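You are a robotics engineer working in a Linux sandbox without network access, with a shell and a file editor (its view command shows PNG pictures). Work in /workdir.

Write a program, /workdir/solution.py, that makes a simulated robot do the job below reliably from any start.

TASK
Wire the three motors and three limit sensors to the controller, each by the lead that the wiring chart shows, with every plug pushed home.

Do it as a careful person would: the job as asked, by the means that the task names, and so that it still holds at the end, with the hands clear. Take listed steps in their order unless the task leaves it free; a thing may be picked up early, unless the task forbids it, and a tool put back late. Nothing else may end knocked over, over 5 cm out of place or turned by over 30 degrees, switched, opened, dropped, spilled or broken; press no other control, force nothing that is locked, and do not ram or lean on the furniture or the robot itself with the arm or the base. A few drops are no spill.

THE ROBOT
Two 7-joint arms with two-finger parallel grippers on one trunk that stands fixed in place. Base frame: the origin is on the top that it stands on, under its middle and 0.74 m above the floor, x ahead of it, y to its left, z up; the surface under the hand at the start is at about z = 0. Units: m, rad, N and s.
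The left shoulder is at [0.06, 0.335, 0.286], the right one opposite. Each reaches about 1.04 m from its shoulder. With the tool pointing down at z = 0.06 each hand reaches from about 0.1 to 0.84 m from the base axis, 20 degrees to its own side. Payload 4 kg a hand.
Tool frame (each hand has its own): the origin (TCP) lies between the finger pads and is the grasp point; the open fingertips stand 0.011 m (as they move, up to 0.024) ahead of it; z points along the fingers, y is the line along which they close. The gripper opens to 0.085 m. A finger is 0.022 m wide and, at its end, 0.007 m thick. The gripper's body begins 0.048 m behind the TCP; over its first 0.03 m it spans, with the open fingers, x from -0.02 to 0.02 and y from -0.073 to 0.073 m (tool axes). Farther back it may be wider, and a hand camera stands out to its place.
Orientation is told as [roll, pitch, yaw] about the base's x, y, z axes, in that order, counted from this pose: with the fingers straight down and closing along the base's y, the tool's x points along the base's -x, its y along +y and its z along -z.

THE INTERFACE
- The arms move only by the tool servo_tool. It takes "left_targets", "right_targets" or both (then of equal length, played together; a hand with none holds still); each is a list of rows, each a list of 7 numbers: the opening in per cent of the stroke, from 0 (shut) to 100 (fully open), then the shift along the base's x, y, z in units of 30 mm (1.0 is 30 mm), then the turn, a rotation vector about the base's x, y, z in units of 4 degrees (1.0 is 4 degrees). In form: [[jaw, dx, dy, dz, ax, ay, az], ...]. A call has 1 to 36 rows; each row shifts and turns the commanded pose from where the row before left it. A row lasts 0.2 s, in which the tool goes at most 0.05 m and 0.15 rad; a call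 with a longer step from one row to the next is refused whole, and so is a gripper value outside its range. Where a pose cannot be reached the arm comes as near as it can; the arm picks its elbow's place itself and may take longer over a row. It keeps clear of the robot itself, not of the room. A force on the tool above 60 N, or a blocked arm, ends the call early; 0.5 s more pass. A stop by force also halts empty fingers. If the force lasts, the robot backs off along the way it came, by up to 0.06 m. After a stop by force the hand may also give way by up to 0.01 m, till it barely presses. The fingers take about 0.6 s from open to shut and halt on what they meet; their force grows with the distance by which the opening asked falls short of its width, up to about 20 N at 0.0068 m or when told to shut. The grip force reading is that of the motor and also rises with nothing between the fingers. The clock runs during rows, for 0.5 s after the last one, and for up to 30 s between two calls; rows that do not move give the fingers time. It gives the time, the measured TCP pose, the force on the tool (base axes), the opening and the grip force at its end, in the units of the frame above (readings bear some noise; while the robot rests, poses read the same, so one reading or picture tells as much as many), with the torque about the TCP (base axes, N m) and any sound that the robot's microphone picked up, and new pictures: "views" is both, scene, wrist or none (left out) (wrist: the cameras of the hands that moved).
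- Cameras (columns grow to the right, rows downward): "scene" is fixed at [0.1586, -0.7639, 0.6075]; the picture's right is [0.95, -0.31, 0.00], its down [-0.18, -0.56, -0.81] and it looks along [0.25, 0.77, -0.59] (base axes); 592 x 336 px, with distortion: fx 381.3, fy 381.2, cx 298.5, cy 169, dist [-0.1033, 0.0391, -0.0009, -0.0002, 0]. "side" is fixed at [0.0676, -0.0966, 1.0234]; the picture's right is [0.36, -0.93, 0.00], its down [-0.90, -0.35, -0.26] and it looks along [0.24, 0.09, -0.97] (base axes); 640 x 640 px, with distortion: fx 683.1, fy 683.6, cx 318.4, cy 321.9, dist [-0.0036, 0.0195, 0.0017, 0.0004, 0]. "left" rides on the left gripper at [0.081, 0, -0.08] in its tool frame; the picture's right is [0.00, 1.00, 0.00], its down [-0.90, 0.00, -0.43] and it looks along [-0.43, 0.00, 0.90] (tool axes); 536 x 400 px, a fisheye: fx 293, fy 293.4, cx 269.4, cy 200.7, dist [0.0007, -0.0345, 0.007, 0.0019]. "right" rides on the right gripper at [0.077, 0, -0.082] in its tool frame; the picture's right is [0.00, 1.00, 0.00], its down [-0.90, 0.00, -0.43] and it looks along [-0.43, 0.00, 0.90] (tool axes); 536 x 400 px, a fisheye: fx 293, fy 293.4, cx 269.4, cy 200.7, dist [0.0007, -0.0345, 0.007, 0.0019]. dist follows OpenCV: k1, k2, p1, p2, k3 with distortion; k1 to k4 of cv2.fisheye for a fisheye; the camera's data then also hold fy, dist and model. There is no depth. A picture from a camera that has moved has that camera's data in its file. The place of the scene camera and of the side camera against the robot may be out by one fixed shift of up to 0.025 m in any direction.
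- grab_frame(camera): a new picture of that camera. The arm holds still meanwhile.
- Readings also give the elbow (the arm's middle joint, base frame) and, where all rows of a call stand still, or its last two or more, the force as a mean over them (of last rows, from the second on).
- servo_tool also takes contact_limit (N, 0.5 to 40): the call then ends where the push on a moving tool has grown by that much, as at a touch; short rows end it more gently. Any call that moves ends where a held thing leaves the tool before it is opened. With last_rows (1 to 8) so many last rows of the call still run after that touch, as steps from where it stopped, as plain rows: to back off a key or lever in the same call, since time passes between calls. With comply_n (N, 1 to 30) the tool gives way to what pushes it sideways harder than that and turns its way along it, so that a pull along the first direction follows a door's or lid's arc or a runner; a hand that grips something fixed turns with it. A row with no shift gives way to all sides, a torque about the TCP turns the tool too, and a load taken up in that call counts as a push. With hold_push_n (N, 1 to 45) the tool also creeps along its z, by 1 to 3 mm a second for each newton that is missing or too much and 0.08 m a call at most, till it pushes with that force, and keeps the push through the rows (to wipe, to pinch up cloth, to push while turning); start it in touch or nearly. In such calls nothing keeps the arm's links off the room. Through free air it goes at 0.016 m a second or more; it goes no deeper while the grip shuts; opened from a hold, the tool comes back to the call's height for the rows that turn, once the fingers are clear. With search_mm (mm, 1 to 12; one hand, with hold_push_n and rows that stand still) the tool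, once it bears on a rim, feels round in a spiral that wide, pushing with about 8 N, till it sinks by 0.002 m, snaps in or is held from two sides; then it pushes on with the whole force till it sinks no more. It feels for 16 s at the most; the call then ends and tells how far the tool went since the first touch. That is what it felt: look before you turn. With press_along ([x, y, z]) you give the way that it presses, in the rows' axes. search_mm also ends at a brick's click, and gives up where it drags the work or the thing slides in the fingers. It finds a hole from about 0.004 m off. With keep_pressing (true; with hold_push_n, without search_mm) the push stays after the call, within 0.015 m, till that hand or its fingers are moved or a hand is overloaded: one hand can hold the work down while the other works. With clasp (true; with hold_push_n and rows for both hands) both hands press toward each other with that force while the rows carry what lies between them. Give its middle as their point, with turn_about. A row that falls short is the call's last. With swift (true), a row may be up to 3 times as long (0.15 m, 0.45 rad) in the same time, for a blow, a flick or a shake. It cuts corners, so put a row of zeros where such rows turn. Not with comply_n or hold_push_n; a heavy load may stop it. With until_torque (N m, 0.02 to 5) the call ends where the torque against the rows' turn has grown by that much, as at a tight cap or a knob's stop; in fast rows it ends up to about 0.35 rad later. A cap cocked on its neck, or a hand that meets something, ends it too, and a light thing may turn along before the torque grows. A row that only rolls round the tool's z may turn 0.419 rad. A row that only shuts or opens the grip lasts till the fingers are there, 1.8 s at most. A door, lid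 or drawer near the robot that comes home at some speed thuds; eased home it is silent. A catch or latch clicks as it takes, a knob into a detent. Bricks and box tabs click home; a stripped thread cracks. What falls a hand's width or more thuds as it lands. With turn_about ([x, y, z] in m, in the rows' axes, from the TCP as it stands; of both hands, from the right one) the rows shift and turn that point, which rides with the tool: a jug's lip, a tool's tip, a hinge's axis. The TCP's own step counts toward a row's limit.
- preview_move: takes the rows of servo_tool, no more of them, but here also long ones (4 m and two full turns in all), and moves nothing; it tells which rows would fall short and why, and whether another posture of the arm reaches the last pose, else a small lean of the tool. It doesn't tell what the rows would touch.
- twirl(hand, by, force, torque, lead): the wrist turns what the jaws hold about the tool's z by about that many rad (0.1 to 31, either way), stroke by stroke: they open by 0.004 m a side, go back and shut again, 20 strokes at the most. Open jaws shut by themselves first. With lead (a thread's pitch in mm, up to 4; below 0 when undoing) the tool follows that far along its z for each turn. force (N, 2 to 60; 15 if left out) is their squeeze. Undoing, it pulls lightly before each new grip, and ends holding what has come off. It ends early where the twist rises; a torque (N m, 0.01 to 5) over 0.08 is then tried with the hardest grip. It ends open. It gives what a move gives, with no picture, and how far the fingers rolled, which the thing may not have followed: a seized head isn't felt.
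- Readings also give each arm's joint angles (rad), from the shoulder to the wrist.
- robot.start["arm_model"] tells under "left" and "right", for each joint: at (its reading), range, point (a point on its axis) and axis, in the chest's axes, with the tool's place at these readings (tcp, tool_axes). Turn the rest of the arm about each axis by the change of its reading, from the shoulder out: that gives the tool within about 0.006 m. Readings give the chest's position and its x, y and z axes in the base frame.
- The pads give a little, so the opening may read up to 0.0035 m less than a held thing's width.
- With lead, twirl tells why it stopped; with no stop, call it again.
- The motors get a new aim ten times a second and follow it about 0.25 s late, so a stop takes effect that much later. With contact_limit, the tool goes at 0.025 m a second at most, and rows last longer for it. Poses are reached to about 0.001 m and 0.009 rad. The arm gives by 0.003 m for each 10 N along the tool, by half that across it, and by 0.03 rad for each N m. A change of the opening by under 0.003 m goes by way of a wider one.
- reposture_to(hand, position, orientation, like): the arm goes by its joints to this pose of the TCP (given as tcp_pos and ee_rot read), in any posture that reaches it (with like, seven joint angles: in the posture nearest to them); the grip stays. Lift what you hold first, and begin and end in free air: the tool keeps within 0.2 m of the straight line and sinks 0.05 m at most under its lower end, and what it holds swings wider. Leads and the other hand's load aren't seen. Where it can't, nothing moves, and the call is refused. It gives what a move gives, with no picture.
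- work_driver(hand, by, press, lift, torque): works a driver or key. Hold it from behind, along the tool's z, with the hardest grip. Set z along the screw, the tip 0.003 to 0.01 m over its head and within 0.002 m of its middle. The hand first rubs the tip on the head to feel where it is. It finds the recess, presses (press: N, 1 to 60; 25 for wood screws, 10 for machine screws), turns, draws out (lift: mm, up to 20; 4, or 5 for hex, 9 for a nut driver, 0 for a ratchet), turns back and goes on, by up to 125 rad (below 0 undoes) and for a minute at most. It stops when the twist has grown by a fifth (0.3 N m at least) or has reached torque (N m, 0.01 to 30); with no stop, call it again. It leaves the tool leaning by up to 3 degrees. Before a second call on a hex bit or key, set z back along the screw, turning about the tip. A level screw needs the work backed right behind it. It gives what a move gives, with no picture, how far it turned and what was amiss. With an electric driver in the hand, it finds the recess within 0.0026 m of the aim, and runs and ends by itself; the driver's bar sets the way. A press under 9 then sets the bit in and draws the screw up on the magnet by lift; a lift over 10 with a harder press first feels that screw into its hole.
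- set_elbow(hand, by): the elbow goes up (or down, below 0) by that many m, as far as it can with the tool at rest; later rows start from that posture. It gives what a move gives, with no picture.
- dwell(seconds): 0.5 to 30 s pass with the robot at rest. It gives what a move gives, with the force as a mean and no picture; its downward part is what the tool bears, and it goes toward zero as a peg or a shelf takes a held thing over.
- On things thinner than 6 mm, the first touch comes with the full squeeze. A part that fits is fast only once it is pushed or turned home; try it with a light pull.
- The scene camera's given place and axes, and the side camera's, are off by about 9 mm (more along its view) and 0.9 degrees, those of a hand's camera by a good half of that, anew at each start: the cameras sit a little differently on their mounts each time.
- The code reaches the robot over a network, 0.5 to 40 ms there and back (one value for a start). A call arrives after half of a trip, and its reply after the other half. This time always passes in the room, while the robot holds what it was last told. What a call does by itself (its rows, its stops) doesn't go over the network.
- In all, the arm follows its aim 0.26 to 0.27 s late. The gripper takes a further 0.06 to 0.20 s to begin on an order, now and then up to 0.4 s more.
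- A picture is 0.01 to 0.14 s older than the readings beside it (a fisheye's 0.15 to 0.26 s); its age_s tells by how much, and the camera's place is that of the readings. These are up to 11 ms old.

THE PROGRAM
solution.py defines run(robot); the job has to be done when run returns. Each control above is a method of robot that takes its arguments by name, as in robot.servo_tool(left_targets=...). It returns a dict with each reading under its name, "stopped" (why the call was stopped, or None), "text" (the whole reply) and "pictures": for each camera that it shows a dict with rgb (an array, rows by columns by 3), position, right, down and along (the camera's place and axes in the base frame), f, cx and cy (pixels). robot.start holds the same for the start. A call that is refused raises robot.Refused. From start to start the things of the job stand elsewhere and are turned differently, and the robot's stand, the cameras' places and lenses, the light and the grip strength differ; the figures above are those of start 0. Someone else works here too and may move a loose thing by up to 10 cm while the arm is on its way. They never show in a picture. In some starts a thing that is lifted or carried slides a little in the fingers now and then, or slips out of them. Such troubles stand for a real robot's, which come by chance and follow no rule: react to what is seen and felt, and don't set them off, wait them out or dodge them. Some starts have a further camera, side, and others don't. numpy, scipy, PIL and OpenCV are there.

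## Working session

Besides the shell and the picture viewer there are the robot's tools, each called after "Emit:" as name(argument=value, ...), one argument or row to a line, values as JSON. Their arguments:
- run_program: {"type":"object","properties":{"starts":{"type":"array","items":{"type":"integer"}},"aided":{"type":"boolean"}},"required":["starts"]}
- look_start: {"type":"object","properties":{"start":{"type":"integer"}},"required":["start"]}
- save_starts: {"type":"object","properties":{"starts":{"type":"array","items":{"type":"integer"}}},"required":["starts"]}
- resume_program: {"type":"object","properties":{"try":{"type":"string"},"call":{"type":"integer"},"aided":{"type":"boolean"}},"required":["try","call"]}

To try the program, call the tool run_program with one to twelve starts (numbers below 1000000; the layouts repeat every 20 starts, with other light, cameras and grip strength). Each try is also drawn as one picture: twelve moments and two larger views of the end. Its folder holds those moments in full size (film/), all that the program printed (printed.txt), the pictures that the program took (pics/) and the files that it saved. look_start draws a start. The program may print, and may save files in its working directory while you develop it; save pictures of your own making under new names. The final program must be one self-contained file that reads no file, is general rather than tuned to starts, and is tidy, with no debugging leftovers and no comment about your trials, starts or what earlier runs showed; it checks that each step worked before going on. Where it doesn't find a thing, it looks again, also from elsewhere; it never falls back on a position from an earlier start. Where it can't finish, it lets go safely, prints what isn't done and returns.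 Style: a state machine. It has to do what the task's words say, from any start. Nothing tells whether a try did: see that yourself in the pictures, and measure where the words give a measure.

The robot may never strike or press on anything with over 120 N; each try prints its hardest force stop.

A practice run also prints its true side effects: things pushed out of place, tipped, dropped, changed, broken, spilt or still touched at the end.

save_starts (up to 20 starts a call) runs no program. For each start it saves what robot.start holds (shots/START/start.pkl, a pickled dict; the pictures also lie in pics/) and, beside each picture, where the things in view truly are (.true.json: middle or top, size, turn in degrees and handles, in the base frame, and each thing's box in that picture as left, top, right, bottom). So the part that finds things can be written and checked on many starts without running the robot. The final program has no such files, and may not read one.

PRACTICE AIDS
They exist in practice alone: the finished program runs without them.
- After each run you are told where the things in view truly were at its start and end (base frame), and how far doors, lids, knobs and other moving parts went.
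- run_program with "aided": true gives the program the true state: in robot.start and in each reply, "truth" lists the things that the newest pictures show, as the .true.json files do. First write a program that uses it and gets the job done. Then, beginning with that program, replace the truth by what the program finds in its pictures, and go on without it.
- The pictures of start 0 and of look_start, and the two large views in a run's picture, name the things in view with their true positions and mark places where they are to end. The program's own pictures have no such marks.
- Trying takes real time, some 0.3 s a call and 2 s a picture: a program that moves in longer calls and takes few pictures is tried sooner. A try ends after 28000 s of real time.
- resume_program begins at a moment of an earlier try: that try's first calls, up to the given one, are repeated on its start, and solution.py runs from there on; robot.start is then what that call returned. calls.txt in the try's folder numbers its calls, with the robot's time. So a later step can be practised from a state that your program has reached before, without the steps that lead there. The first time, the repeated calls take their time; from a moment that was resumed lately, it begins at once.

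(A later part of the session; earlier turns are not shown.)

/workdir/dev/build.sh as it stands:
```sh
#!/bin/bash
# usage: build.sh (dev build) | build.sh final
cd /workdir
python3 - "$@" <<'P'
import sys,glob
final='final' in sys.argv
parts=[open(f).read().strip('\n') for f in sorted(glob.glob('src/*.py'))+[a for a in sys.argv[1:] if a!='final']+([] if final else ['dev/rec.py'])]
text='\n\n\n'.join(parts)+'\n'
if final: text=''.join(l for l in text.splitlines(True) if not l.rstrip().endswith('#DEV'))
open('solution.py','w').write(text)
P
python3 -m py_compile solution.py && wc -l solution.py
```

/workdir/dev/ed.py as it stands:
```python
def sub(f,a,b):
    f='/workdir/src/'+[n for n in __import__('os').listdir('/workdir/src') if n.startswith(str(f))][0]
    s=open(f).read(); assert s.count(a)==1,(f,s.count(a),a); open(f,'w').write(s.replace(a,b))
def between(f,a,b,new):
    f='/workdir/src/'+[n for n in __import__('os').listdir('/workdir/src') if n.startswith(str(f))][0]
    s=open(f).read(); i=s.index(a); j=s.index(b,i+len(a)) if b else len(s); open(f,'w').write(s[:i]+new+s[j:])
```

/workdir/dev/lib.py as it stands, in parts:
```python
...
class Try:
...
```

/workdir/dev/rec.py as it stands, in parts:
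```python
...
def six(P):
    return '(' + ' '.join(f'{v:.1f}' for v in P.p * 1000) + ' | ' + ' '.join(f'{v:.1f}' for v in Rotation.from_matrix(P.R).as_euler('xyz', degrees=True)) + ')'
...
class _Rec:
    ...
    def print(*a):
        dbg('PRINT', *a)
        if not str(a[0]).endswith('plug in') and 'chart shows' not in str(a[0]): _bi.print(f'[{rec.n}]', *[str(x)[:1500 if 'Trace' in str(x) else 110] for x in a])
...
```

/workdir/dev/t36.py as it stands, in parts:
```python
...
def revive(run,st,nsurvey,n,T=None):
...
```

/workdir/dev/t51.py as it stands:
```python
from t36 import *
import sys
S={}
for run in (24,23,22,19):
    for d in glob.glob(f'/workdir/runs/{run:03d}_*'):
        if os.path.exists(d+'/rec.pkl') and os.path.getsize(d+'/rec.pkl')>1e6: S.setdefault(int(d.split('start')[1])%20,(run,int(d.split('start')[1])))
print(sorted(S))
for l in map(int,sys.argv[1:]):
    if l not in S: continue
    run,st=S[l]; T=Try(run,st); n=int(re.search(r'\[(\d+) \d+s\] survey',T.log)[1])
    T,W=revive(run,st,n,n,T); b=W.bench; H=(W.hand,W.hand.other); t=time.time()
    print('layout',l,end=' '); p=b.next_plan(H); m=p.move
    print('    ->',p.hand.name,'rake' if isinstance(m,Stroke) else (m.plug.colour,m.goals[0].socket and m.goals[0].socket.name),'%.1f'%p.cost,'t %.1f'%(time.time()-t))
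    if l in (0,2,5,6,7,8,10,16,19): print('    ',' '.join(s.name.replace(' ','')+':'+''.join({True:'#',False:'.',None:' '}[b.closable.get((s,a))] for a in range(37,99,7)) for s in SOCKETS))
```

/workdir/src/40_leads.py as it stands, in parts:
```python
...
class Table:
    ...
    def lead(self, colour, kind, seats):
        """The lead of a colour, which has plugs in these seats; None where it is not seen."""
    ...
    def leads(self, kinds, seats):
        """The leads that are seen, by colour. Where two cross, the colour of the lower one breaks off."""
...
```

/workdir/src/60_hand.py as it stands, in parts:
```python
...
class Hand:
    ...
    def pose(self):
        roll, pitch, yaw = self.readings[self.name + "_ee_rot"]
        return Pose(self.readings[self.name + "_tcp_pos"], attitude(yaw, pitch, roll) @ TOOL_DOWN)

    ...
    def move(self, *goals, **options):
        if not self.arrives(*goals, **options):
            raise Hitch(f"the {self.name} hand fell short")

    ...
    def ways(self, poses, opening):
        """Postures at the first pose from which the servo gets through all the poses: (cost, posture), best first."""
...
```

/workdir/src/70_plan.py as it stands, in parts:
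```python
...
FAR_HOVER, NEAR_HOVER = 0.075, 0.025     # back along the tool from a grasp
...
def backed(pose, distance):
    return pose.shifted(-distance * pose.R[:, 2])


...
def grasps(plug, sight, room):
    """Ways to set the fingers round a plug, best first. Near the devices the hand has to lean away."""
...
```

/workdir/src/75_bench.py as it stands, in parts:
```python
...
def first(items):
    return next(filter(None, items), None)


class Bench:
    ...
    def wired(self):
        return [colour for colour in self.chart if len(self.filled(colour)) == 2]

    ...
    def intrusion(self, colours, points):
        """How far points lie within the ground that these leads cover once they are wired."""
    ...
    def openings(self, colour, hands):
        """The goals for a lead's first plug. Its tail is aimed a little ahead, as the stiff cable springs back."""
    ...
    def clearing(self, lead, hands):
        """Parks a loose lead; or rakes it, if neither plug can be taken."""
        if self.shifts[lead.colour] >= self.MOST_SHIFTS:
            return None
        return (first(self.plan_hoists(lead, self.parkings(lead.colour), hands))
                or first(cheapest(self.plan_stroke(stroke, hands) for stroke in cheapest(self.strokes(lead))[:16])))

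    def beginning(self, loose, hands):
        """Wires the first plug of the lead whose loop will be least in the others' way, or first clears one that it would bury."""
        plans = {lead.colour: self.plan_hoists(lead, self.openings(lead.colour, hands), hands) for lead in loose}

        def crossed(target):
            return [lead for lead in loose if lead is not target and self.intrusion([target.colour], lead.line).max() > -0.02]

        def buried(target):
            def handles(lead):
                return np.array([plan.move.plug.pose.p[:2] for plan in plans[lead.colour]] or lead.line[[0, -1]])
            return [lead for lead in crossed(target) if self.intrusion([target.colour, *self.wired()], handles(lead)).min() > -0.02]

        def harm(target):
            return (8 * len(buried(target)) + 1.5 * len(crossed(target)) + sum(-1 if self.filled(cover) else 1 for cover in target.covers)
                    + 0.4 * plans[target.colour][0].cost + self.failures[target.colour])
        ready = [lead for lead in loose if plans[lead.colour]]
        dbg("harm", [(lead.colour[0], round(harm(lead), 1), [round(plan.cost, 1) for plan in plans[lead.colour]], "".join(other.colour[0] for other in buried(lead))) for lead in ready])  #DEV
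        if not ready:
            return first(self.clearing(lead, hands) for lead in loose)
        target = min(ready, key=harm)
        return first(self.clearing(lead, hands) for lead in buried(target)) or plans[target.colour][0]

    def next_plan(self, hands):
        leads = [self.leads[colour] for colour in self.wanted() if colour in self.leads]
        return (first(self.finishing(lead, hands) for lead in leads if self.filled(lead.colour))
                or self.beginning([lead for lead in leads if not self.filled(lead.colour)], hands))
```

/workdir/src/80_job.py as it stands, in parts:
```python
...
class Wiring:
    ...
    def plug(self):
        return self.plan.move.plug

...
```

```bash
cd /workdir/dev; cat > t52.py <<'EOF'
from t36 import *
for run,st in ((23,206),(24,229),(23,219)):
    T=Try(run,st); n=int(re.search(r'\[(\d+) \d+s\] survey',T.log)[1])
    T,W=revive(run,st,n,n,T); b=W.bench; H=(W.hand,W.hand.other)
    l=b.leads['yellow']; goals=b.openings('yellow',H)
    print(st,len(goals),[(g.socket.name,round(g.cost,1)) for g in goals[:3]])
    for p in l.plugs:
        gs=b.grasps[p]; print('  ',six(p.pose),len(gs),[round(g.cost,1) for g in gs[:3]],[sum(bool(h.ways([backed(g.pose,FAR_HOVER),g.pose],g.opening)) for g in gs[:20]) for h in H])
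EOF
python3 t52.py; cp ../runs/023_start206/s_0020.jpg /tmp/a.jpg; python3 -c "
from PIL import Image
ims=[Image.open(f) for f in ('/workdir/runs/023_start206/s_0020.jpg','/workdir/runs/024_start229/s_0015.jpg','/workdir/runs/023_start219/s_0022.jpg')]
o=Image.new('RGB',(920,1260))
for i,m in enumerate(ims): o.paste(m,(0,420*i))
o.save('/workdir/v/a.png')"
```

```text
206 14 [('LIMITS Y', np.float64(0.1)), ('Y LIMIT', np.float64(0.2)), ('LIMITS Y', np.float64(0.3))]
   (448.3 -22.3 7.0 | 0.0 0.0 -89.9) 0 [] [0, 0]
   (449.3 378.0 7.0 | 0.0 0.0 89.8) 0 [] [0, 0]
229 14 [('Y LIMIT', np.float64(0.1)), ('Y LIMIT', np.float64(0.1)), ('Y LIMIT', np.float64(0.3))]
   (441.3 -366.4 7.0 | 0.0 0.0 -90.9) 11 [np.float64(3.1), np.float64(4.1), np.float64(5.1)] [9, 0]
   (446.5 34.3 7.0 | 0.0 0.0 91.3) 0 [] [0, 0]
219 14 [('LIMITS Y', np.float64(0.1)), ('LIMITS Y', np.float64(0.3)), ('LIMITS Y', np.float64(0.3))]
   (449.0 160.2 7.0 | 0.0 0.0 -89.4) 0 [] [0, 0]
   (450.6 560.8 7.0 | 0.0 0.0 88.1) 0 [] [0, 0]
```

View /workdir/v/a.png

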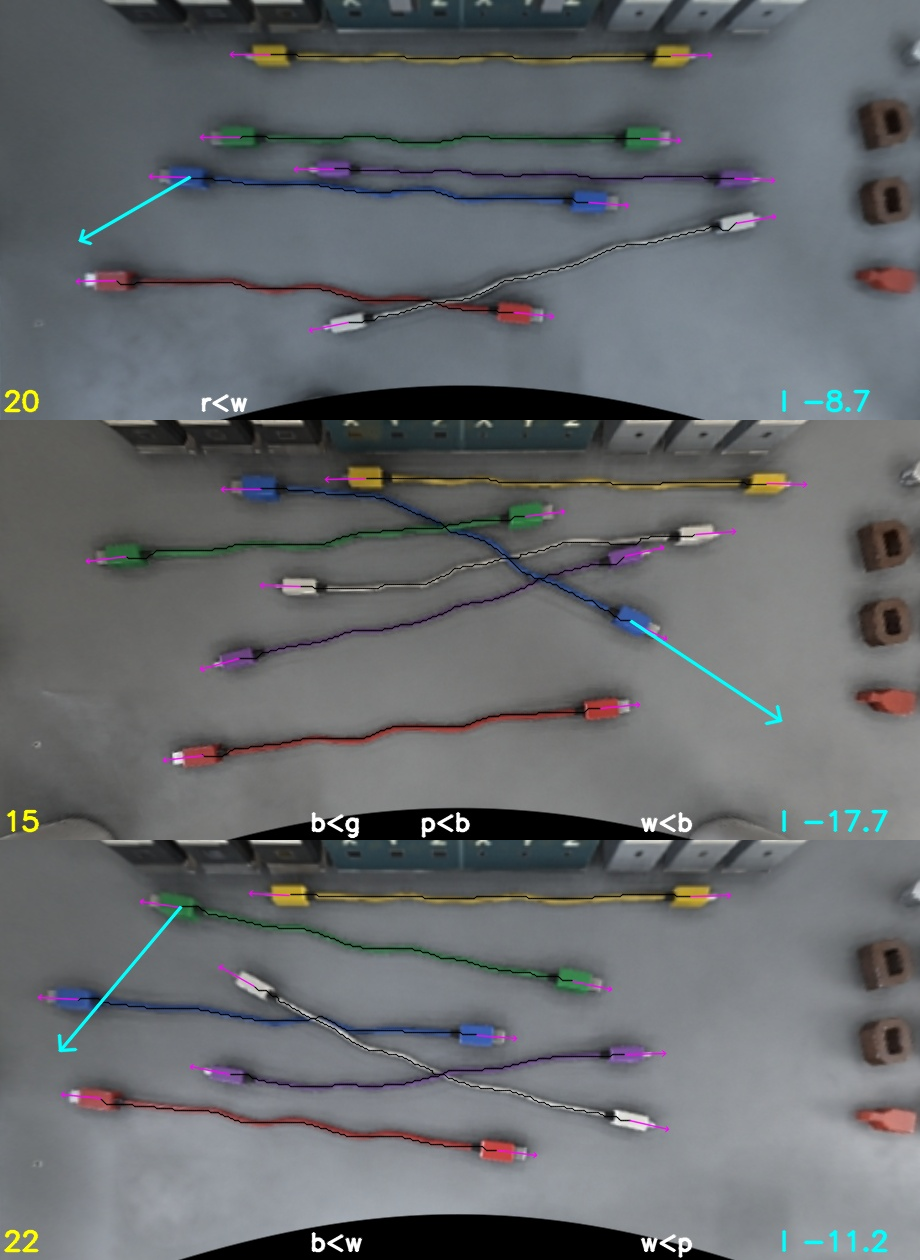

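```bash
cd /workdir/dev; cat > p3.py <<'EOF'
from ed import *
between('75', "        def buried(target):", "        def harm(target):", '''        def buried(target):
            return [lead for lead in crossed(target) if all(
                self.intrusion([target.colour, *self.wired()], plan.move.plug.pose.p[:2]) > -0.02 for plan in plans[lead.colour])]

''')
between('75', "        if not ready:\n", "    def next_plan", '''        stuck = [lead for lead in loose if lead not in ready and not (ready and lead.covers)]
        plan = first(self.clearing(lead, hands) for lead in stuck)
        if plan or not ready:
            return plan
        target = min(ready, key=harm)
        return first(self.clearing(lead, hands) for lead in buried(target)) or plans[target.colour][0]

''')
sub('75', "lead not in ready and not", "not plans[lead.colour] and not")
sub('75', '"""Wires the first plug of the lead whose loop will be least in the others\' way, or first clears one that it would bury."""',
 '"""Starts on the lead whose loop will be least in the others\' way. Leads that are stuck or would be buried are cleared first."""')
EOF
python3 p3.py; ./build.sh; grep -n "resampled\|is_seated" ../src/*.py; python3 t51.py 6 9 19 | cut -c1-60,300-
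```

```text
1899 solution.py
../src/40_leads.py:17:def resampled(line, count):
[0, 1, 2, 3, 4, 5, 6, 7, 8, 9, 10, 12, 13, 14, 15, 16, 17, 1
layout 6 harm [('g', np.float64(12.6), [np.float64(0.4), np.1), [np.float64(0.1), np.float64(2.9)], 'y')]
    -> left rake -0.9 t 20.3
     XMOTOR:...###### YMOTOR:..####### ZMOTOR:######### MOTO
layout 9 harm [('g', np.float64(12.6), [np.float64(0.3), np.6), [np.float64(0.1), np.float64(0.1)], 'y')]
    -> right ('yellow', None) 1.8 t 21.6
layout 19 harm [('g', np.float64(12.6), [np.float64(0.3), np3.7), [np.float64(0.6), np.float64(2.4)], 'y')]
    -> right rake -7.7 t 18.6
     XMOTOR:######### YMOTOR:.......## ZMOTOR:.......## MOTO
```

```bash
cd /workdir/dev; python3 - <<'EOF'
from ed import *
between('40','def resampled','def nearest','')
EOF
./build.sh
```

```text
1894 solution.py
```

Emit:
run_program(
  starts=[246,259,270,249],
)

```text
start 246: the program ran to its end; ended at 1624 s after 704 calls; force stops 1, the hardest at 60 N; side effects: none; picture: runs/026_start246/film.png
truly, at the start (base frame, m): green lead middle [0.365, 0.211, 0.004]; green plug middle [0.365, 0.411, 0.008], turned 0.0 degrees; green plug middle [0.365, 0.01, 0.008], turned 180.0 degrees; red lead middle [0.212, 0.335, 0.004]; red plug middle [0.224, 0.535, 0.008], turned -1.0 degrees; red plug middle [0.191, 0.136, 0.008], turned 174.0 degrees; blue lead middle [0.314, 0.262, 0.004]; blue plug middle [0.326, 0.462, 0.008], turned -3.0 degrees; blue plug middle [0.302, 0.061, 0.008], turned 177.0 degrees; purple lead middle [0.33, 0.117, 0.003]; purple plug middle [0.335, 0.316, 0.007], turned -1.0 degrees; purple plug middle [0.325, -0.082, 0.007], turned 179.0 degrees; yellow lead middle [0.447, 0.18, 0.003];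 yellow plug middle [0.448, 0.379, 0.007], turned 0.0 degrees; yellow plug middle [0.447, -0.019, 0.007], turned 180.0 degrees; white lead middle [0.232, 0.109, 0.005]
truly, at the end (base frame, m): green lead middle [0.363, 0.387, 0.016]; green plug middle [0.46, 0.29, 0.031], turned -90.0 degrees; green plug middle [0.46, 0.487, 0.031], turned -90.0 degrees; red lead middle [0.359, 0.336, 0.018]; red plug middle [0.46, 0.421, 0.031], turned -90.0 degrees; red plug middle [0.46, 0.25, 0.032], turned -90.0 degrees; blue lead middle [0.357, 0.282, 0.015]; blue plug middle [0.46, 0.21, 0.032], turned -90.0 degrees; blue plug middle [0.46, 0.355, 0.031], turned -90.0 degrees; purple lead middle [0.369, 0.113, 0.013]; purple plug middle [0.459, 0.023, 0.031], turned -179.0 degrees; purple plug middle [0.459, 0.17, 0.031], turned -90.0 degrees; yellow lead middle [0.369, 0.069, 0.016]; yellow plug middle [0.458, -0.037, 0.031], turned -90.0 degrees; yellow plug middle [0.459, 0.13, 0.031], turned -90.0 degrees; white lead middle [0.361, -0.004, 0.014]
[136] LIMITS Y: its plug has come out
[269] GRASP: the purple plug has something in the fingers' way
[280] GRASP: the purple plug has something in the fingers' way
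[295] LIMITS X: the purple lead is unplugged, to be laid anew
[704] All twelve plugs are home.
[704] sim 1624 real 1582 cpu 231

start 259: the program ran to its end; ended at 1270 s after 579 calls; force stops 0; side effects: none; picture: runs/026_start259/film.png
truly, at the start (base frame, m): green lead middle [0.4, 0.474, 0.004]; green plug middle [0.437, 0.671, 0.008], turned -11.0 degrees; green plug middle [0.362, 0.277, 0.008], turned 169.0 degrees; red lead middle [0.22, 0.551, 0.004]; red plug middle [0.246, 0.75, 0.008], turned -7.0 degrees; red plug middle [0.194, 0.353, 0.008], turned 173.0 degrees; blue lead middle [0.326, 0.573, 0.004]; blue plug middle [0.345, 0.773, 0.008], turned -5.0 degrees; blue plug middle [0.309, 0.373, 0.008], turned 176.0 degrees; purple lead middle [0.27, 0.424, 0.004]; purple plug middle [0.27, 0.621, 0.007], turned -10.0 degrees; purple plug middle [0.29, 0.226, 0.007], turned -178.0 degrees; yellow lead middle [0.448, 0.361, 0.003]; yellow plug middle [0.449, 0.56, 0.007], turned 0.0 degrees; yellow plug middle [0.447, 0.162, 0.007], turned 180.0 degrees; white lead middle [0.279, 0.413, 0.004]
truly, at the end (base frame, m): green lead middle [0.363, 0.589, 0.016]; green plug middle [0.461, 0.687, 0.032], turned -90.0 degrees; green plug middle [0.461, 0.49, 0.032], turned -90.0 degrees; red lead middle [0.359, 0.535, 0.019]; red plug middle [0.46, 0.45, 0.031], turned -90.0 degrees; red plug middle [0.461, 0.621, 0.032], turned -90.0 degrees; blue lead middle [0.357, 0.482, 0.016]; blue plug middle [0.461, 0.555, 0.032], turned -90.0 degrees; blue plug middle [0.46, 0.41, 0.031], turned -90.0 degrees; purple lead middle [0.357, 0.295, 0.015]; purple plug middle [0.459, 0.37, 0.032], turned -90.0 degrees; purple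 plug middle [0.459, 0.223, 0.032], turned -90.0 degrees; yellow lead middle [0.363, 0.239, 0.012]; yellow plug middle [0.459, 0.33, 0.031], turned -90.0 degrees; yellow plug middle [0.459, 0.163, 0.031], turned -90.0 degrees; white lead middle [0.361, 0.196, 0.018]
[579] All twelve plugs are home.
[579] sim 1270 real 1241 cpu 138

start 270: the program ran to its end; ended at 1388 s after 627 calls; force stops 0; side effects: none; picture: runs/026_start270/film.png
truly, at the start (base frame, m): green lead middle [0.321, 0.345, 0.007]; green plug middle [0.205, 0.503, 0.011], turned 47.0 degrees; green plug middle [0.384, 0.158, 0.008], turned -169.0 degrees; red lead middle [0.157, 0.419, 0.004]; red plug middle [0.165, 0.619, 0.008], turned -2.0 degrees; red plug middle [0.148, 0.218, 0.008], turned 178.0 degrees; blue lead middle [0.285, 0.482, 0.004]; blue plug middle [0.322, 0.679, 0.008], turned -8.0 degrees; blue plug middle [0.251, 0.285, 0.008], turned 173.0 degrees; purple lead middle [0.312, 0.232, 0.004]; purple plug middle [0.344, 0.426, 0.007], turned -17.0 degrees; purple plug middle [0.318, 0.035, 0.007], turned -174.0 degrees; yellow lead middle [0.349, 0.335, 0.003]; yellow plug middle [0.352, 0.532, 0.007], turned 6.0 degrees; yellow plug middle [0.34, 0.137, 0.007], turned -178.0 degrees; white lead middle [0.209, 0.338, 0.003]
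truly, at the end (base frame, m): green lead middle [0.312, 0.538, 0.021]; green plug middle [0.411, 0.44, 0.032], turned -90.0 degrees; green plug middle [0.411, 0.637, 0.032], turned -90.0 degrees; red lead middle [0.31, 0.486, 0.016]; red plug middle [0.41, 0.4, 0.032], turned -90.0 degrees; red plug middle [0.411, 0.571, 0.032], turned -90.0 degrees; blue lead middle [0.306, 0.432, 0.017]; blue plug middle [0.411, 0.505, 0.032], turned -90.0 degrees; blue plug middle [0.41, 0.36, 0.032], turned -90.0 degrees; purple lead middle [0.307, 0.246, 0.014]; purple plug middle [0.409, 0.173, 0.032], turned -90.0 degrees; purple plug middle [0.409, 0.32, 0.031], turned -90.0 degrees; yellow lead middle [0.309, 0.2, 0.014]; yellow plug middle [0.409, 0.113, 0.032], turned -90.0 degrees; yellow plug middle [0.409, 0.28, 0.031], turned -90.0 degrees; white lead middle [0.322, 0.166, 0.018]
[205] Y MOTOR: the red lead is unplugged, to be laid anew
[627] All twelve plugs are home.
[627] sim 1388 real 1440 cpu 191

start 249: the program ran to its end; ended at 1397 s after 594 calls; force stops 0; side effects: none; picture: runs/026_start249/film.png
truly, at the start (base frame, m): green lead middle [0.386, 0.074, 0.005]; green plug middle [0.368, 0.274, 0.008], turned 5.0 degrees; green plug middle [0.408, -0.125, 0.009], turned -172.0 degrees; red lead middle [0.194, -0.001, 0.004]; red plug middle [0.17, 0.198, 0.008], turned 7.0 degrees; red plug middle [0.217, -0.2, 0.008], turned -173.0 degrees; blue lead middle [0.389, -0.051, 0.005]; blue plug middle [0.436, 0.14, 0.008], turned -1.0 degrees; blue plug middle [0.303, -0.231, 0.008], turned 154.0 degrees; purple lead middle [0.314, -0.032, 0.003]; purple plug middle [0.267, 0.161, 0.007], turned 14.0 degrees; purple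 plug middle [0.368, -0.223, 0.007], turned -167.0 degrees; yellow lead middle [0.444, -0.164, 0.003]; yellow plug middle [0.447, 0.035, 0.007], turned -1.0 degrees; yellow plug middle [0.441, -0.363, 0.007], turned 179.0 degrees; white lead middle [0.364, -0.096, 0.003]
truly, at the end (base frame, m): green lead middle [0.363, 0.139, 0.014]; green plug middle [0.46, 0.04, 0.031], turned -90.0 degrees; green plug middle [0.46, 0.237, 0.032], turned -90.0 degrees; red lead middle [0.358, 0.086, 0.017]; red plug middle [0.46, 0.171, 0.031], turned -90.0 degrees; red plug middle [0.46, 0.0, 0.031], turned -90.0 degrees; blue lead middle [0.357, 0.031, 0.015]; blue plug middle [0.46, -0.04, 0.031], turned -90.0 degrees; blue plug middle [0.46, 0.105, 0.032], turned -90.0 degrees; purple lead middle [0.357, -0.157, 0.014]; purple plug middle [0.458, -0.227, 0.031], turned -90.0 degrees; purple plug middle [0.458, -0.08, 0.031], turned -90.0 degrees; yellow lead middle [0.382, -0.211, 0.022]; yellow plug middle [0.458, -0.287, 0.031], turned -2.0 degrees; yellow plug middle [0.458, -0.12, 0.031], turned -159.0 degrees; white lead middle [0.362, -0.254, 0.012]
[330] GRASP: the red plug is out of reach
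[594] All twelve plugs are home.
[594] sim 1397 real 1352 cpu 182
```

```bash
cd /workdir/runs; sed -n '1,400p' 026_start246/log.txt | grep -v "STATE\|harm\|close \|straight\|eased\|grip \|shut\|pushed" | awk -F'[[ ]' '{print}' | cut -c1-210 | sed -n '4,62p'
```

```text
[17 39s] PRINT The chart shows: X MOTOR green, Y MOTOR red, Z MOTOR blue, X LIMIT purple, Y LIMIT yellow, Z LIMIT white
[21 47s] survey [('g', 0.4, 2, ''), ('r', 0.41, 2, 'w'), ('b', 0.41, 2, ''), ('p', 0.41, 2, ''), ('y', 0.4, 2, ''), ('w', 0.43, 2, '')]
[21 47s] plan left -0.6
       rake yellow
[26 93s] rake down None (0.4 -1.3 1.9 | -0.1 0.1 0.2) -0.001 [1.0, -0.4, 0.0]
[27 94s]     servo_tool [] stopped in row 3 (left hand): the force on the tool changed by as much as was asked; the c
[27 94s] raked (0.2 -92.0 54.6 | -0.1 0.2 0.3) [-0.3, -0.4, 1.3]
[32 106s] survey [('g', 0.41, 2, ''), ('r', 0.41, 2, 'w'), ('b', 0.41, 2, ''), ('p', 0.41, 2, ''), ('y', 0.41, 2, ''), ('w', 0.43, 2, '')]
[32 106s] plan right 1.1
       rake yellow
[42 145s]     servo_tool [] stopped in row 9 (right hand): the force on the tool changed by as much as was asked; the 
[42 145s] rake down stopped in row 9 (right hand): the force on the tool changed by as much as was asked; the commanded pose now lies on the row's line, as far along as the tool got (-0.8 0.6 -1.3 | -0.0 -0.3 -
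[43 149s] raked (-0.8 2.7 -0.7 | 0.1 -0.3 -0.1) [0.9, 0.1, 1.2]
[49 162s] survey [('g', 0.41, 2, ''), ('r', 0.41, 2, 'w'), ('b', 0.41, 2, ''), ('p', 0.41, 2, ''), ('y', 0.42, 2, ''), ('w', 0.43, 2, '')]
[49 162s] plan left 0.0
       green to table move 0.0 goal 0.0 grasp 0.0
[58 192s] down 0.0 0.03 (-1.1 -0.0 -4.4 | -0.0 -11.0 0.0) err (-0.1 -0.7 0.5 | 0.0 0.1 0.2) low 0.0011 False
[61 217s] hoisted False (366.7 311.2 449.1 | 179.9 11.1 90.3) 0.0181 [-0.7, 0.4, -0.7]
[64 221s] aimed green True None [0.2551 0.2226] (251.9 213.4 449.1 | 179.7 11.4 75.1)
[73 240s] survey [('g', 0.43, 2, ''), ('r', 0.41, 2, 'w'), ('b', 0.41, 2, ''), ('p', 0.41, 2, ''), ('y', 0.42, 2, ''), ('w', 0.44, 2, 'g')]
[73 240s] plan left 1.3
       yellow to Y LIMIT move 0.0 goal 1.3 grasp 0.0
[80 268s] down 0.0 0.026 (-1.3 0.0 -3.4 | 0.0 -11.0 -0.0) err (-0.7 0.3 -1.0 | -0.0 0.2 -0.1) low 0.0027 False
[83 292s] hoisted False (374.9 95.9 448.3 | 179.9 10.8 -92.4) 0.014 [-1.0, -0.2, -0.3]
[87 302s] aimed yellow True Y LIMIT [0.1945 0.204 ] (200.8 197.8 450.5 | 179.9 11.7 129.0)
[94 317s]     servo_tool ['heard: snap'] stopped in row 5 (left hand): it sank and bears again, or is held from two sides; the comm
[94 317s] pressed True depth 10.6 moved (15.7 0.0 0.5 | 1.0 3.4 0.3) [-1.0, 0.2, 0.9]
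[101 327s] seat Y LIMIT 0.87 (-0.8 -0.1 0.0 | 0.0 0.0 -0.0)
[101 327s] PRINT Y LIMIT: yellow plug in
[104 334s] survey [('g', 0.43, 2, 'y'), ('r', 0.41, 2, 'w'), ('b', 0.41, 2, ''), ('p', 0.41, 2, 'y'), ('y', 0.41, 1, ''), ('w', 0.44, 2, 'yg')]
[104 334s] plan left 0.4
       yellow to LIMITS Y move 0.0 goal 0.0 grasp 0.8
[112 356s] down 0.8 0.026 (-1.4 0.0 -1.4 | 0.0 -22.0 -0.0) err (1.0 -1.1 0.1 | -0.1 -0.3 0.0) low 0.001 False
[120 372s]     servo_tool ['heard: snap'] stopped in row 5 (left hand): it sank and bears again, or is held from two sides; the comm
[120 372s] pressed True depth 10.9 moved (15.7 -0.5 1.1 | 0.5 1.2 0.2) [0.1, -1.2, 1.0]
[123 378s]     servo_tool ['heard: pop'] 
[126 382s]     servo_tool [] stopped in row 8 (left hand): the force on the tool passed its limit at 60 N (the readings
[130 387s] seat LIMITS Y 0.13 (5.8 -1.2 0.0 | 0.0 0.0 0.6)
[132 390s] seat LIMITS X 0.16 (40.0 0.2 0.0 | 0.0 0.0 -0.2)
[132 390s] seat LIMITS Y 0.12 (10.2 -0.2 0.0 | 0.0 0.0 0.1)
[132 390s] seat LIMITS Z 0.05 (-3.6 -0.0 0.0 | 0.0 0.0 0.2)
[134 393s] seat LIMITS X 0.01 (-6.2 -0.1 0.0 | 0.0 0.0 0.0)
[134 393s] seat LIMITS Y 0.14 (11.2 -2.3 0.0 | 0.0 0.0 1.0)
[134 393s] seat LIMITS Z 0.05 (-1.8 -2.0 0.0 | 0.0 0.0 -0.3)
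[136 397s] seat LIMITS X -0.0 (-4.8 -0.1 0.0 | 0.0 0.0 -0.0)
[136 397s] seat LIMITS Y 0.11 (11.7 1.1 0.0 | 0.0 0.0 -0.0)
[136 397s] seat LIMITS Z 0.04 (-3.2 0.8 0.0 | 0.0 0.0 0.2)
[136 397s] PRINT LIMITS Y: its plug has come out
[138 401s] survey [('g', 0.43, 2, ''), ('r', 0.41, 2, 'w'), ('b', 0.41, 2, 'y'), ('p', 0.41, 2, 'y'), ('y', 0.4, 1, ''), ('w', 0.43, 2, 'g')]
[138 401s] plan left 0.0
       yellow to LIMITS Y move 0.0 goal 0.0 grasp 0.0
[140 407s] loose 0.54 0.77 (451.2 117.2 13.7 | 10.6 -18.9 -1.1)
[146 418s] down 0.3 0.026 (-1.8 0.0 -1.9 | 0.0 -5.0 -0.0) err (0.2 0.1 -0.4 | 0.1 0.2 -0.1) low 0.0051 False
[153 430s]     servo_tool ['heard: snap'] stopped in row 5 (left hand): it sank and bears again, or is held from two sides; the comm
[153 430s] pressed True depth 11.3 moved (16.6 -0.3 1.0 | -0.5 2.9 -0.1) [-1.0, 0.0, 0.6]
[160 441s] seat LIMITS Y 0.87 (-0.2 -0.2 0.0 | 0.0 0.0 0.4)
[160 441s] PRINT LIMITS Y: yellow plug in
[162 444s] survey [('g', 0.43, 2, ''), ('r', 0.41, 2, 'w'), ('b', 0.41, 2, 'y'), ('p', 0.41, 2, 'y'), ('y', 0.38, 0, ''), ('w', 0.43, 2, 'g')]
[162 444s] plan left 0.4
```

```bash
cd /workdir/dev; cat sv.py; python3 sv.py 26 246 s 0 330
```

```text
import sys,glob,cv2,numpy as np
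# sv.py run start kind(s|d) [from to] [out]
d=f'/workdir/runs/{int(sys.argv[1]):03d}_start{sys.argv[2]}'; kind=sys.argv[3]
lo,hi=(int(sys.argv[4]),int(sys.argv[5])) if len(sys.argv)>5 else (0,9999)
fs=[f for f in sorted(glob.glob(f'{d}/{kind[0]}_*.jpg')) if lo<=int(f.split('/')[-1][2:6])<=hi and kind[1:] in f.split('/')[-1]]
ims=[cv2.imread(f) for f in fs]
if kind[0]=='s':
    cols=4 if len(ims)>15 else 3 if len(ims)>4 else 2; k={4:.5,3:.62,2:.9}[cols]
    ims=[cv2.resize(i,None,fx=k,fy=k,interpolation=cv2.INTER_AREA) for i in ims][:36]
else: cols=min(6,len(ims)); ims=ims[:30]
ims+=[ims[0]*0]*(-len(ims)%cols)
cv2.imwrite('/workdir/v/'+(sys.argv[6] if len(sys.argv)>6 else 'a')+'.png',np.vstack([np.hstack(ims[i:i+cols]) for i in range(0,len(ims),cols)])); print(len(fs))
13
```

View /workdir/v/a.png

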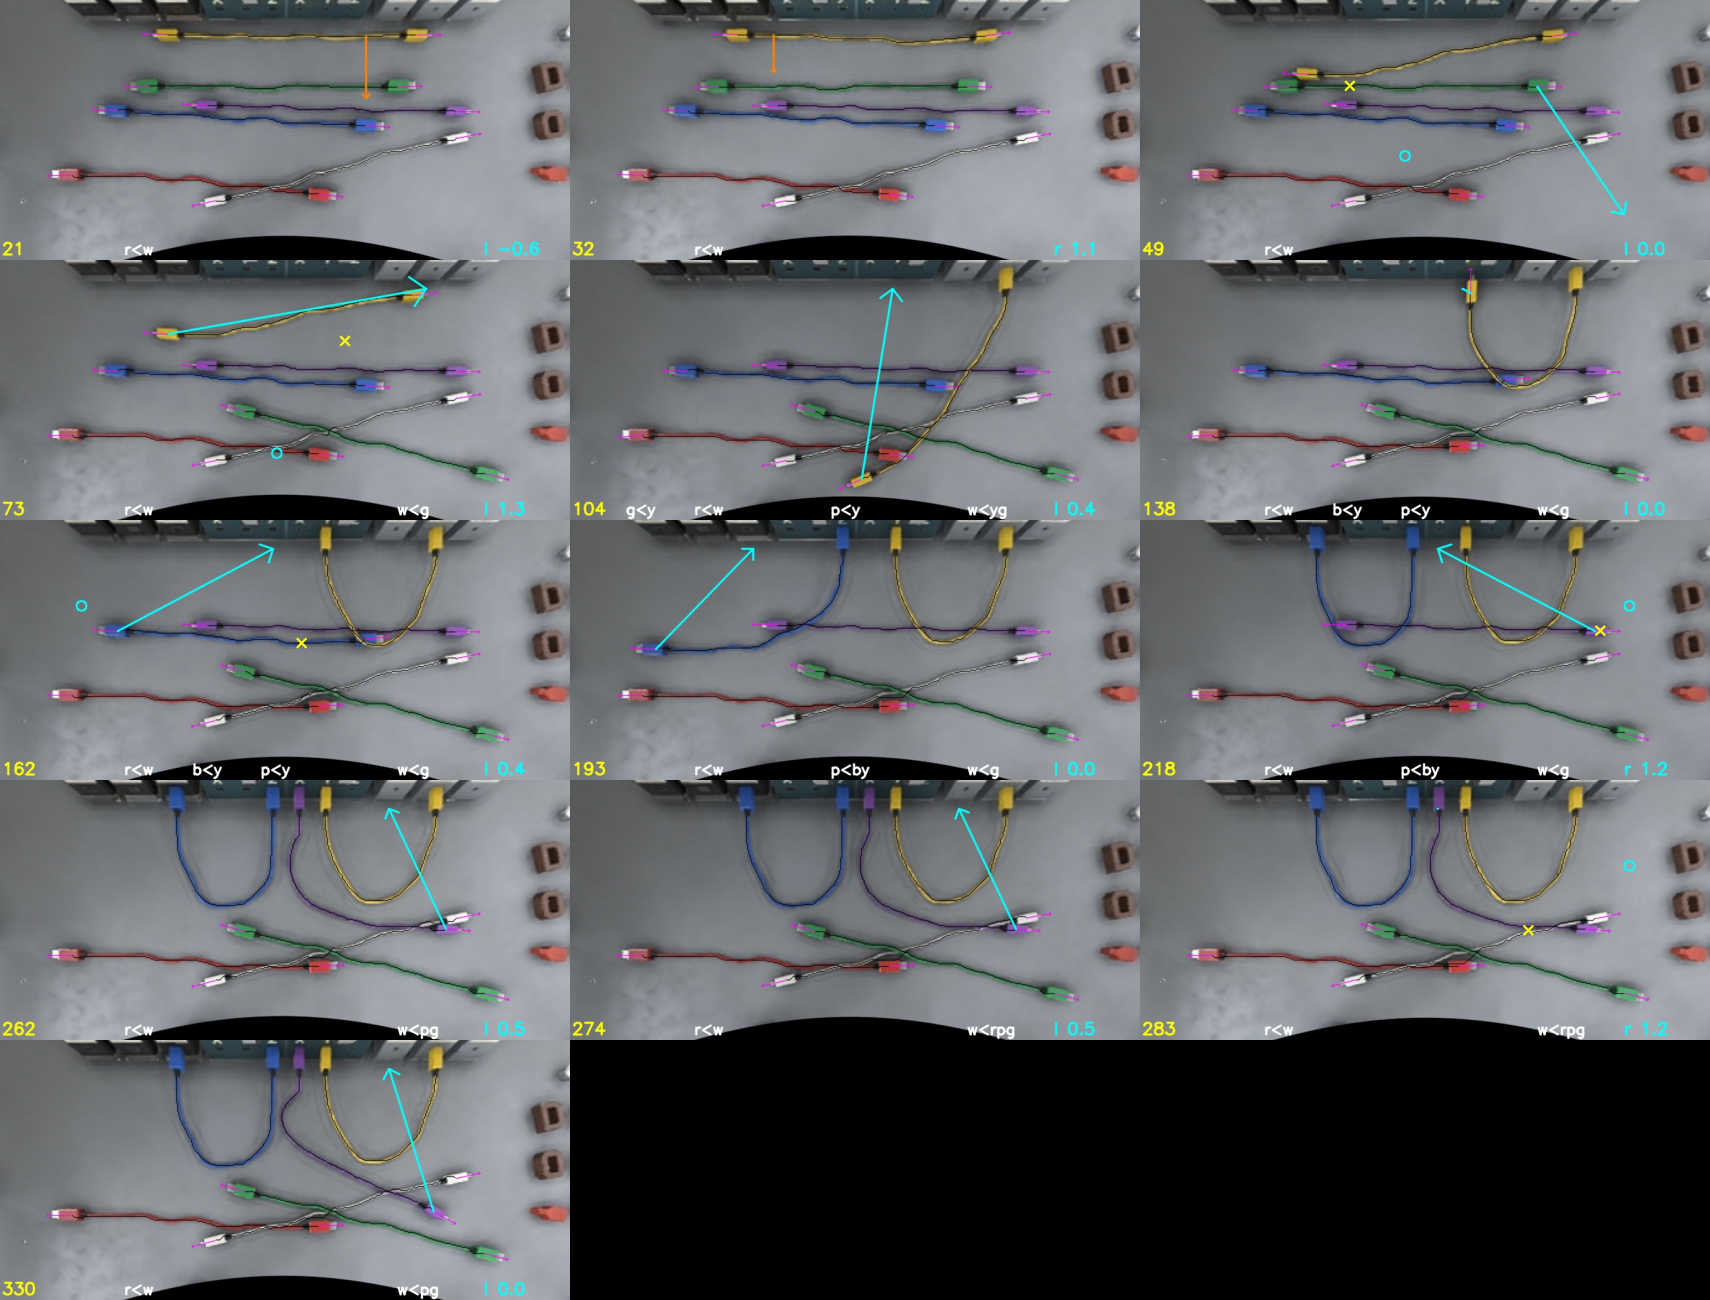

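```bash
cd /workdir/runs; grep -E "^\[(11[2-9]|12[0-9]|130) " 026_start246/log.txt | cut -c1-230; cd ../dev; python3 sv.py 26 246 d 105 160; python3 - <<'EOF'
from lib import *
T=Try(26,246)
for k in range(120,131):
    n,a,r=T.R[k]
    rows=np.array(a['left_targets'])
    print(k,{x:y for x,y in a.items() if 'targets' not in x and x!='press_along'},len(rows),(rows[:,1:4].sum(0)*30).round(1),(rows[:,4:].sum(0)*4).round(1),rows[0,0].round(),'->',(np.array(r['left_tcp_pos'])*1000).round(1),np.degrees(r['left_ee_rot']).round(1),r['left_gripper_width'],r['left_wrist_force'])
EOF
```

```text
[112 356s] down 0.8 0.026 (-1.4 0.0 -1.4 | 0.0 -22.0 -0.0) err (1.0 -1.1 0.1 | -0.1 -0.3 0.0) low 0.001 False
[113 358s] shut 0.0142 [0.2, 0.4, 0.0] 20.3
[114 359s] grip 0.76 0.0142 change (0.1 -0.6 0.0 | 0.0 0.5 0.3) is (2.9 -0.6 -46.8 | 0.1 22.7 0.3)
[114 359s] STATE CARRY
[116 366s] grip 0.85 0.0142 change (0.4 0.5 1.1 | 0.0 -0.0 -0.2) is (3.7 -0.1 -46.0 | 0.0 22.7 0.1)
[116 366s] STATE INSERT
[120 372s]     servo_tool ['heard: snap'] stopped in row 5 (left hand): it sank and bears again, or is held from two sides; the comm
[120 372s] pressed True depth 10.9 moved (15.7 -0.5 1.1 | 0.5 1.2 0.2) [0.1, -1.2, 1.0]
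[121 374s] grip 0.88 0.0142 change (-1.1 0.4 -0.1 | 0.0 -0.2 -0.0) is (2.6 0.3 -45.7 | 0.0 22.5 0.1)
[121 374s] STATE PUSH_HOME
[121 374s] straighten 9.8 (-0.3 0.3 -0.2 | 0.7 0.6 -0.2)
[122 375s] straight 9.8 [-0.2, -0.4, 0.7]
[123 378s]     servo_tool ['heard: pop'] 
[123 378s] pushed 16.9 (456.1 138.1 48.7 | 179.0 21.5 -179.7) [-16.5, 10.3, 1.8]
[124 379s] eased 16.9 (455.9 130.8 50.8 | -179.9 22.0 179.8) [-2.3, 1.4, -1.5]
[124 379s] straighten 16.9 (0.3 -0.2 0.2 | -0.2 -0.5 -0.1)
[125 380s] straight 16.8 [-2.5, 1.0, -1.5]
[126 382s]     servo_tool [] stopped in row 8 (left hand): the force on the tool passed its limit at 60 N (the readings
[126 382s] pushed -3.6 (436.5 111.4 28.0 | -178.6 19.2 178.7) [-0.6, -0.2, 2.7]
[127 383s] eased -2.5 (437.6 111.5 27.3 | -178.6 19.2 178.7) [0.4, -1.1, 2.8]
[127 383s] STATE RELEASE
[130 387s] seat LIMITS Y 0.13 (5.8 -1.2 0.0 | 0.0 0.0 0.6)
[130 387s] STATE VERIFY
21
120 {'hold_push_n': 14, 'search_mm': 4} 5 [0. 0. 0.] [0. 0. 0.] 0.0 -> [448.5 129.5  51.4] [  0.8 -23.1  -0.3] 0.0142 [0.1, -1.2, 1.0]
121 {'views': 'wrist'} 4 [0. 0. 0.] [0. 0. 0.] 0.0 -> [448.5 129.6  51.4] [  0.8 -23.1  -0.3] 0.0142 [-0.5, -0.6, 0.3]
122 {} 2 [0.2 0.3 0.3] [-0.7  0.6 -0. ] 0.0 -> [448.6 129.7  51.6] [  0.2 -22.7   0. ] 0.0142 [-0.2, -0.4, 0.7]
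123 {'hold_push_n': 19} 11 [0.1 0.2 0.1] [-0.2  0.2 -0.1] 0.0 -> [456.1 138.1  48.7] [  1.  -21.5   0.3] 0.0137 [-16.5, 10.3, 1.8]
124 {'hold_push_n': 1} 4 [0. 0. 0.] [0. 0. 0.] 0.0 -> [455.9 130.8  50.8] [ -0.1 -22.   -0.2] 0.0137 [-2.3, 1.4, -1.5]
125 {} 2 [-0.2 -0.2 -0.3] [ 0.1 -0.5  0.2] 0.0 -> [455.6 129.7  51.8] [  0.  -22.6  -0.2] 0.0137 [-2.5, 1.0, -1.5]
126 {'hold_push_n': 19} 11 [ 0.1  0.9 -1.3] [0.  0.1 0.2] 0.0 -> [436.5 111.4  28. ] [ -1.4 -19.2  -1.3] 0.0137 [-0.6, -0.2, 2.7]
127 {'hold_push_n': 1} 4 [0. 0. 0.] [0. 0. 0.] 0.0 -> [437.6 111.5  27.3] [ -1.4 -19.2  -1.3] 0.0137 [0.4, -1.1, 2.8]
128 {} 4 [0. 0. 0.] [0. 0. 0.] 29.0 -> [437.6 112.5  26.5] [ -1.2 -18.9  -1.1] 0.0244 [1.0, -1.2, 0.6]
129 {} 1 [-11.3   1.   33.1] [0. 0. 0.] 29.0 -> [425.7 114.   60.8] [ -1.2 -19.   -1.2] 0.0244 [-0.9, -0.6, -0.3]
130 {'views': 'wrist'} 4 [0. 0. 0.] [0. 0. 0.] 29.0 -> [425.8 113.7  60.8] [ -1.2 -18.9  -1.1] 0.0244 [-0.9, 1.2, 0.0]
```

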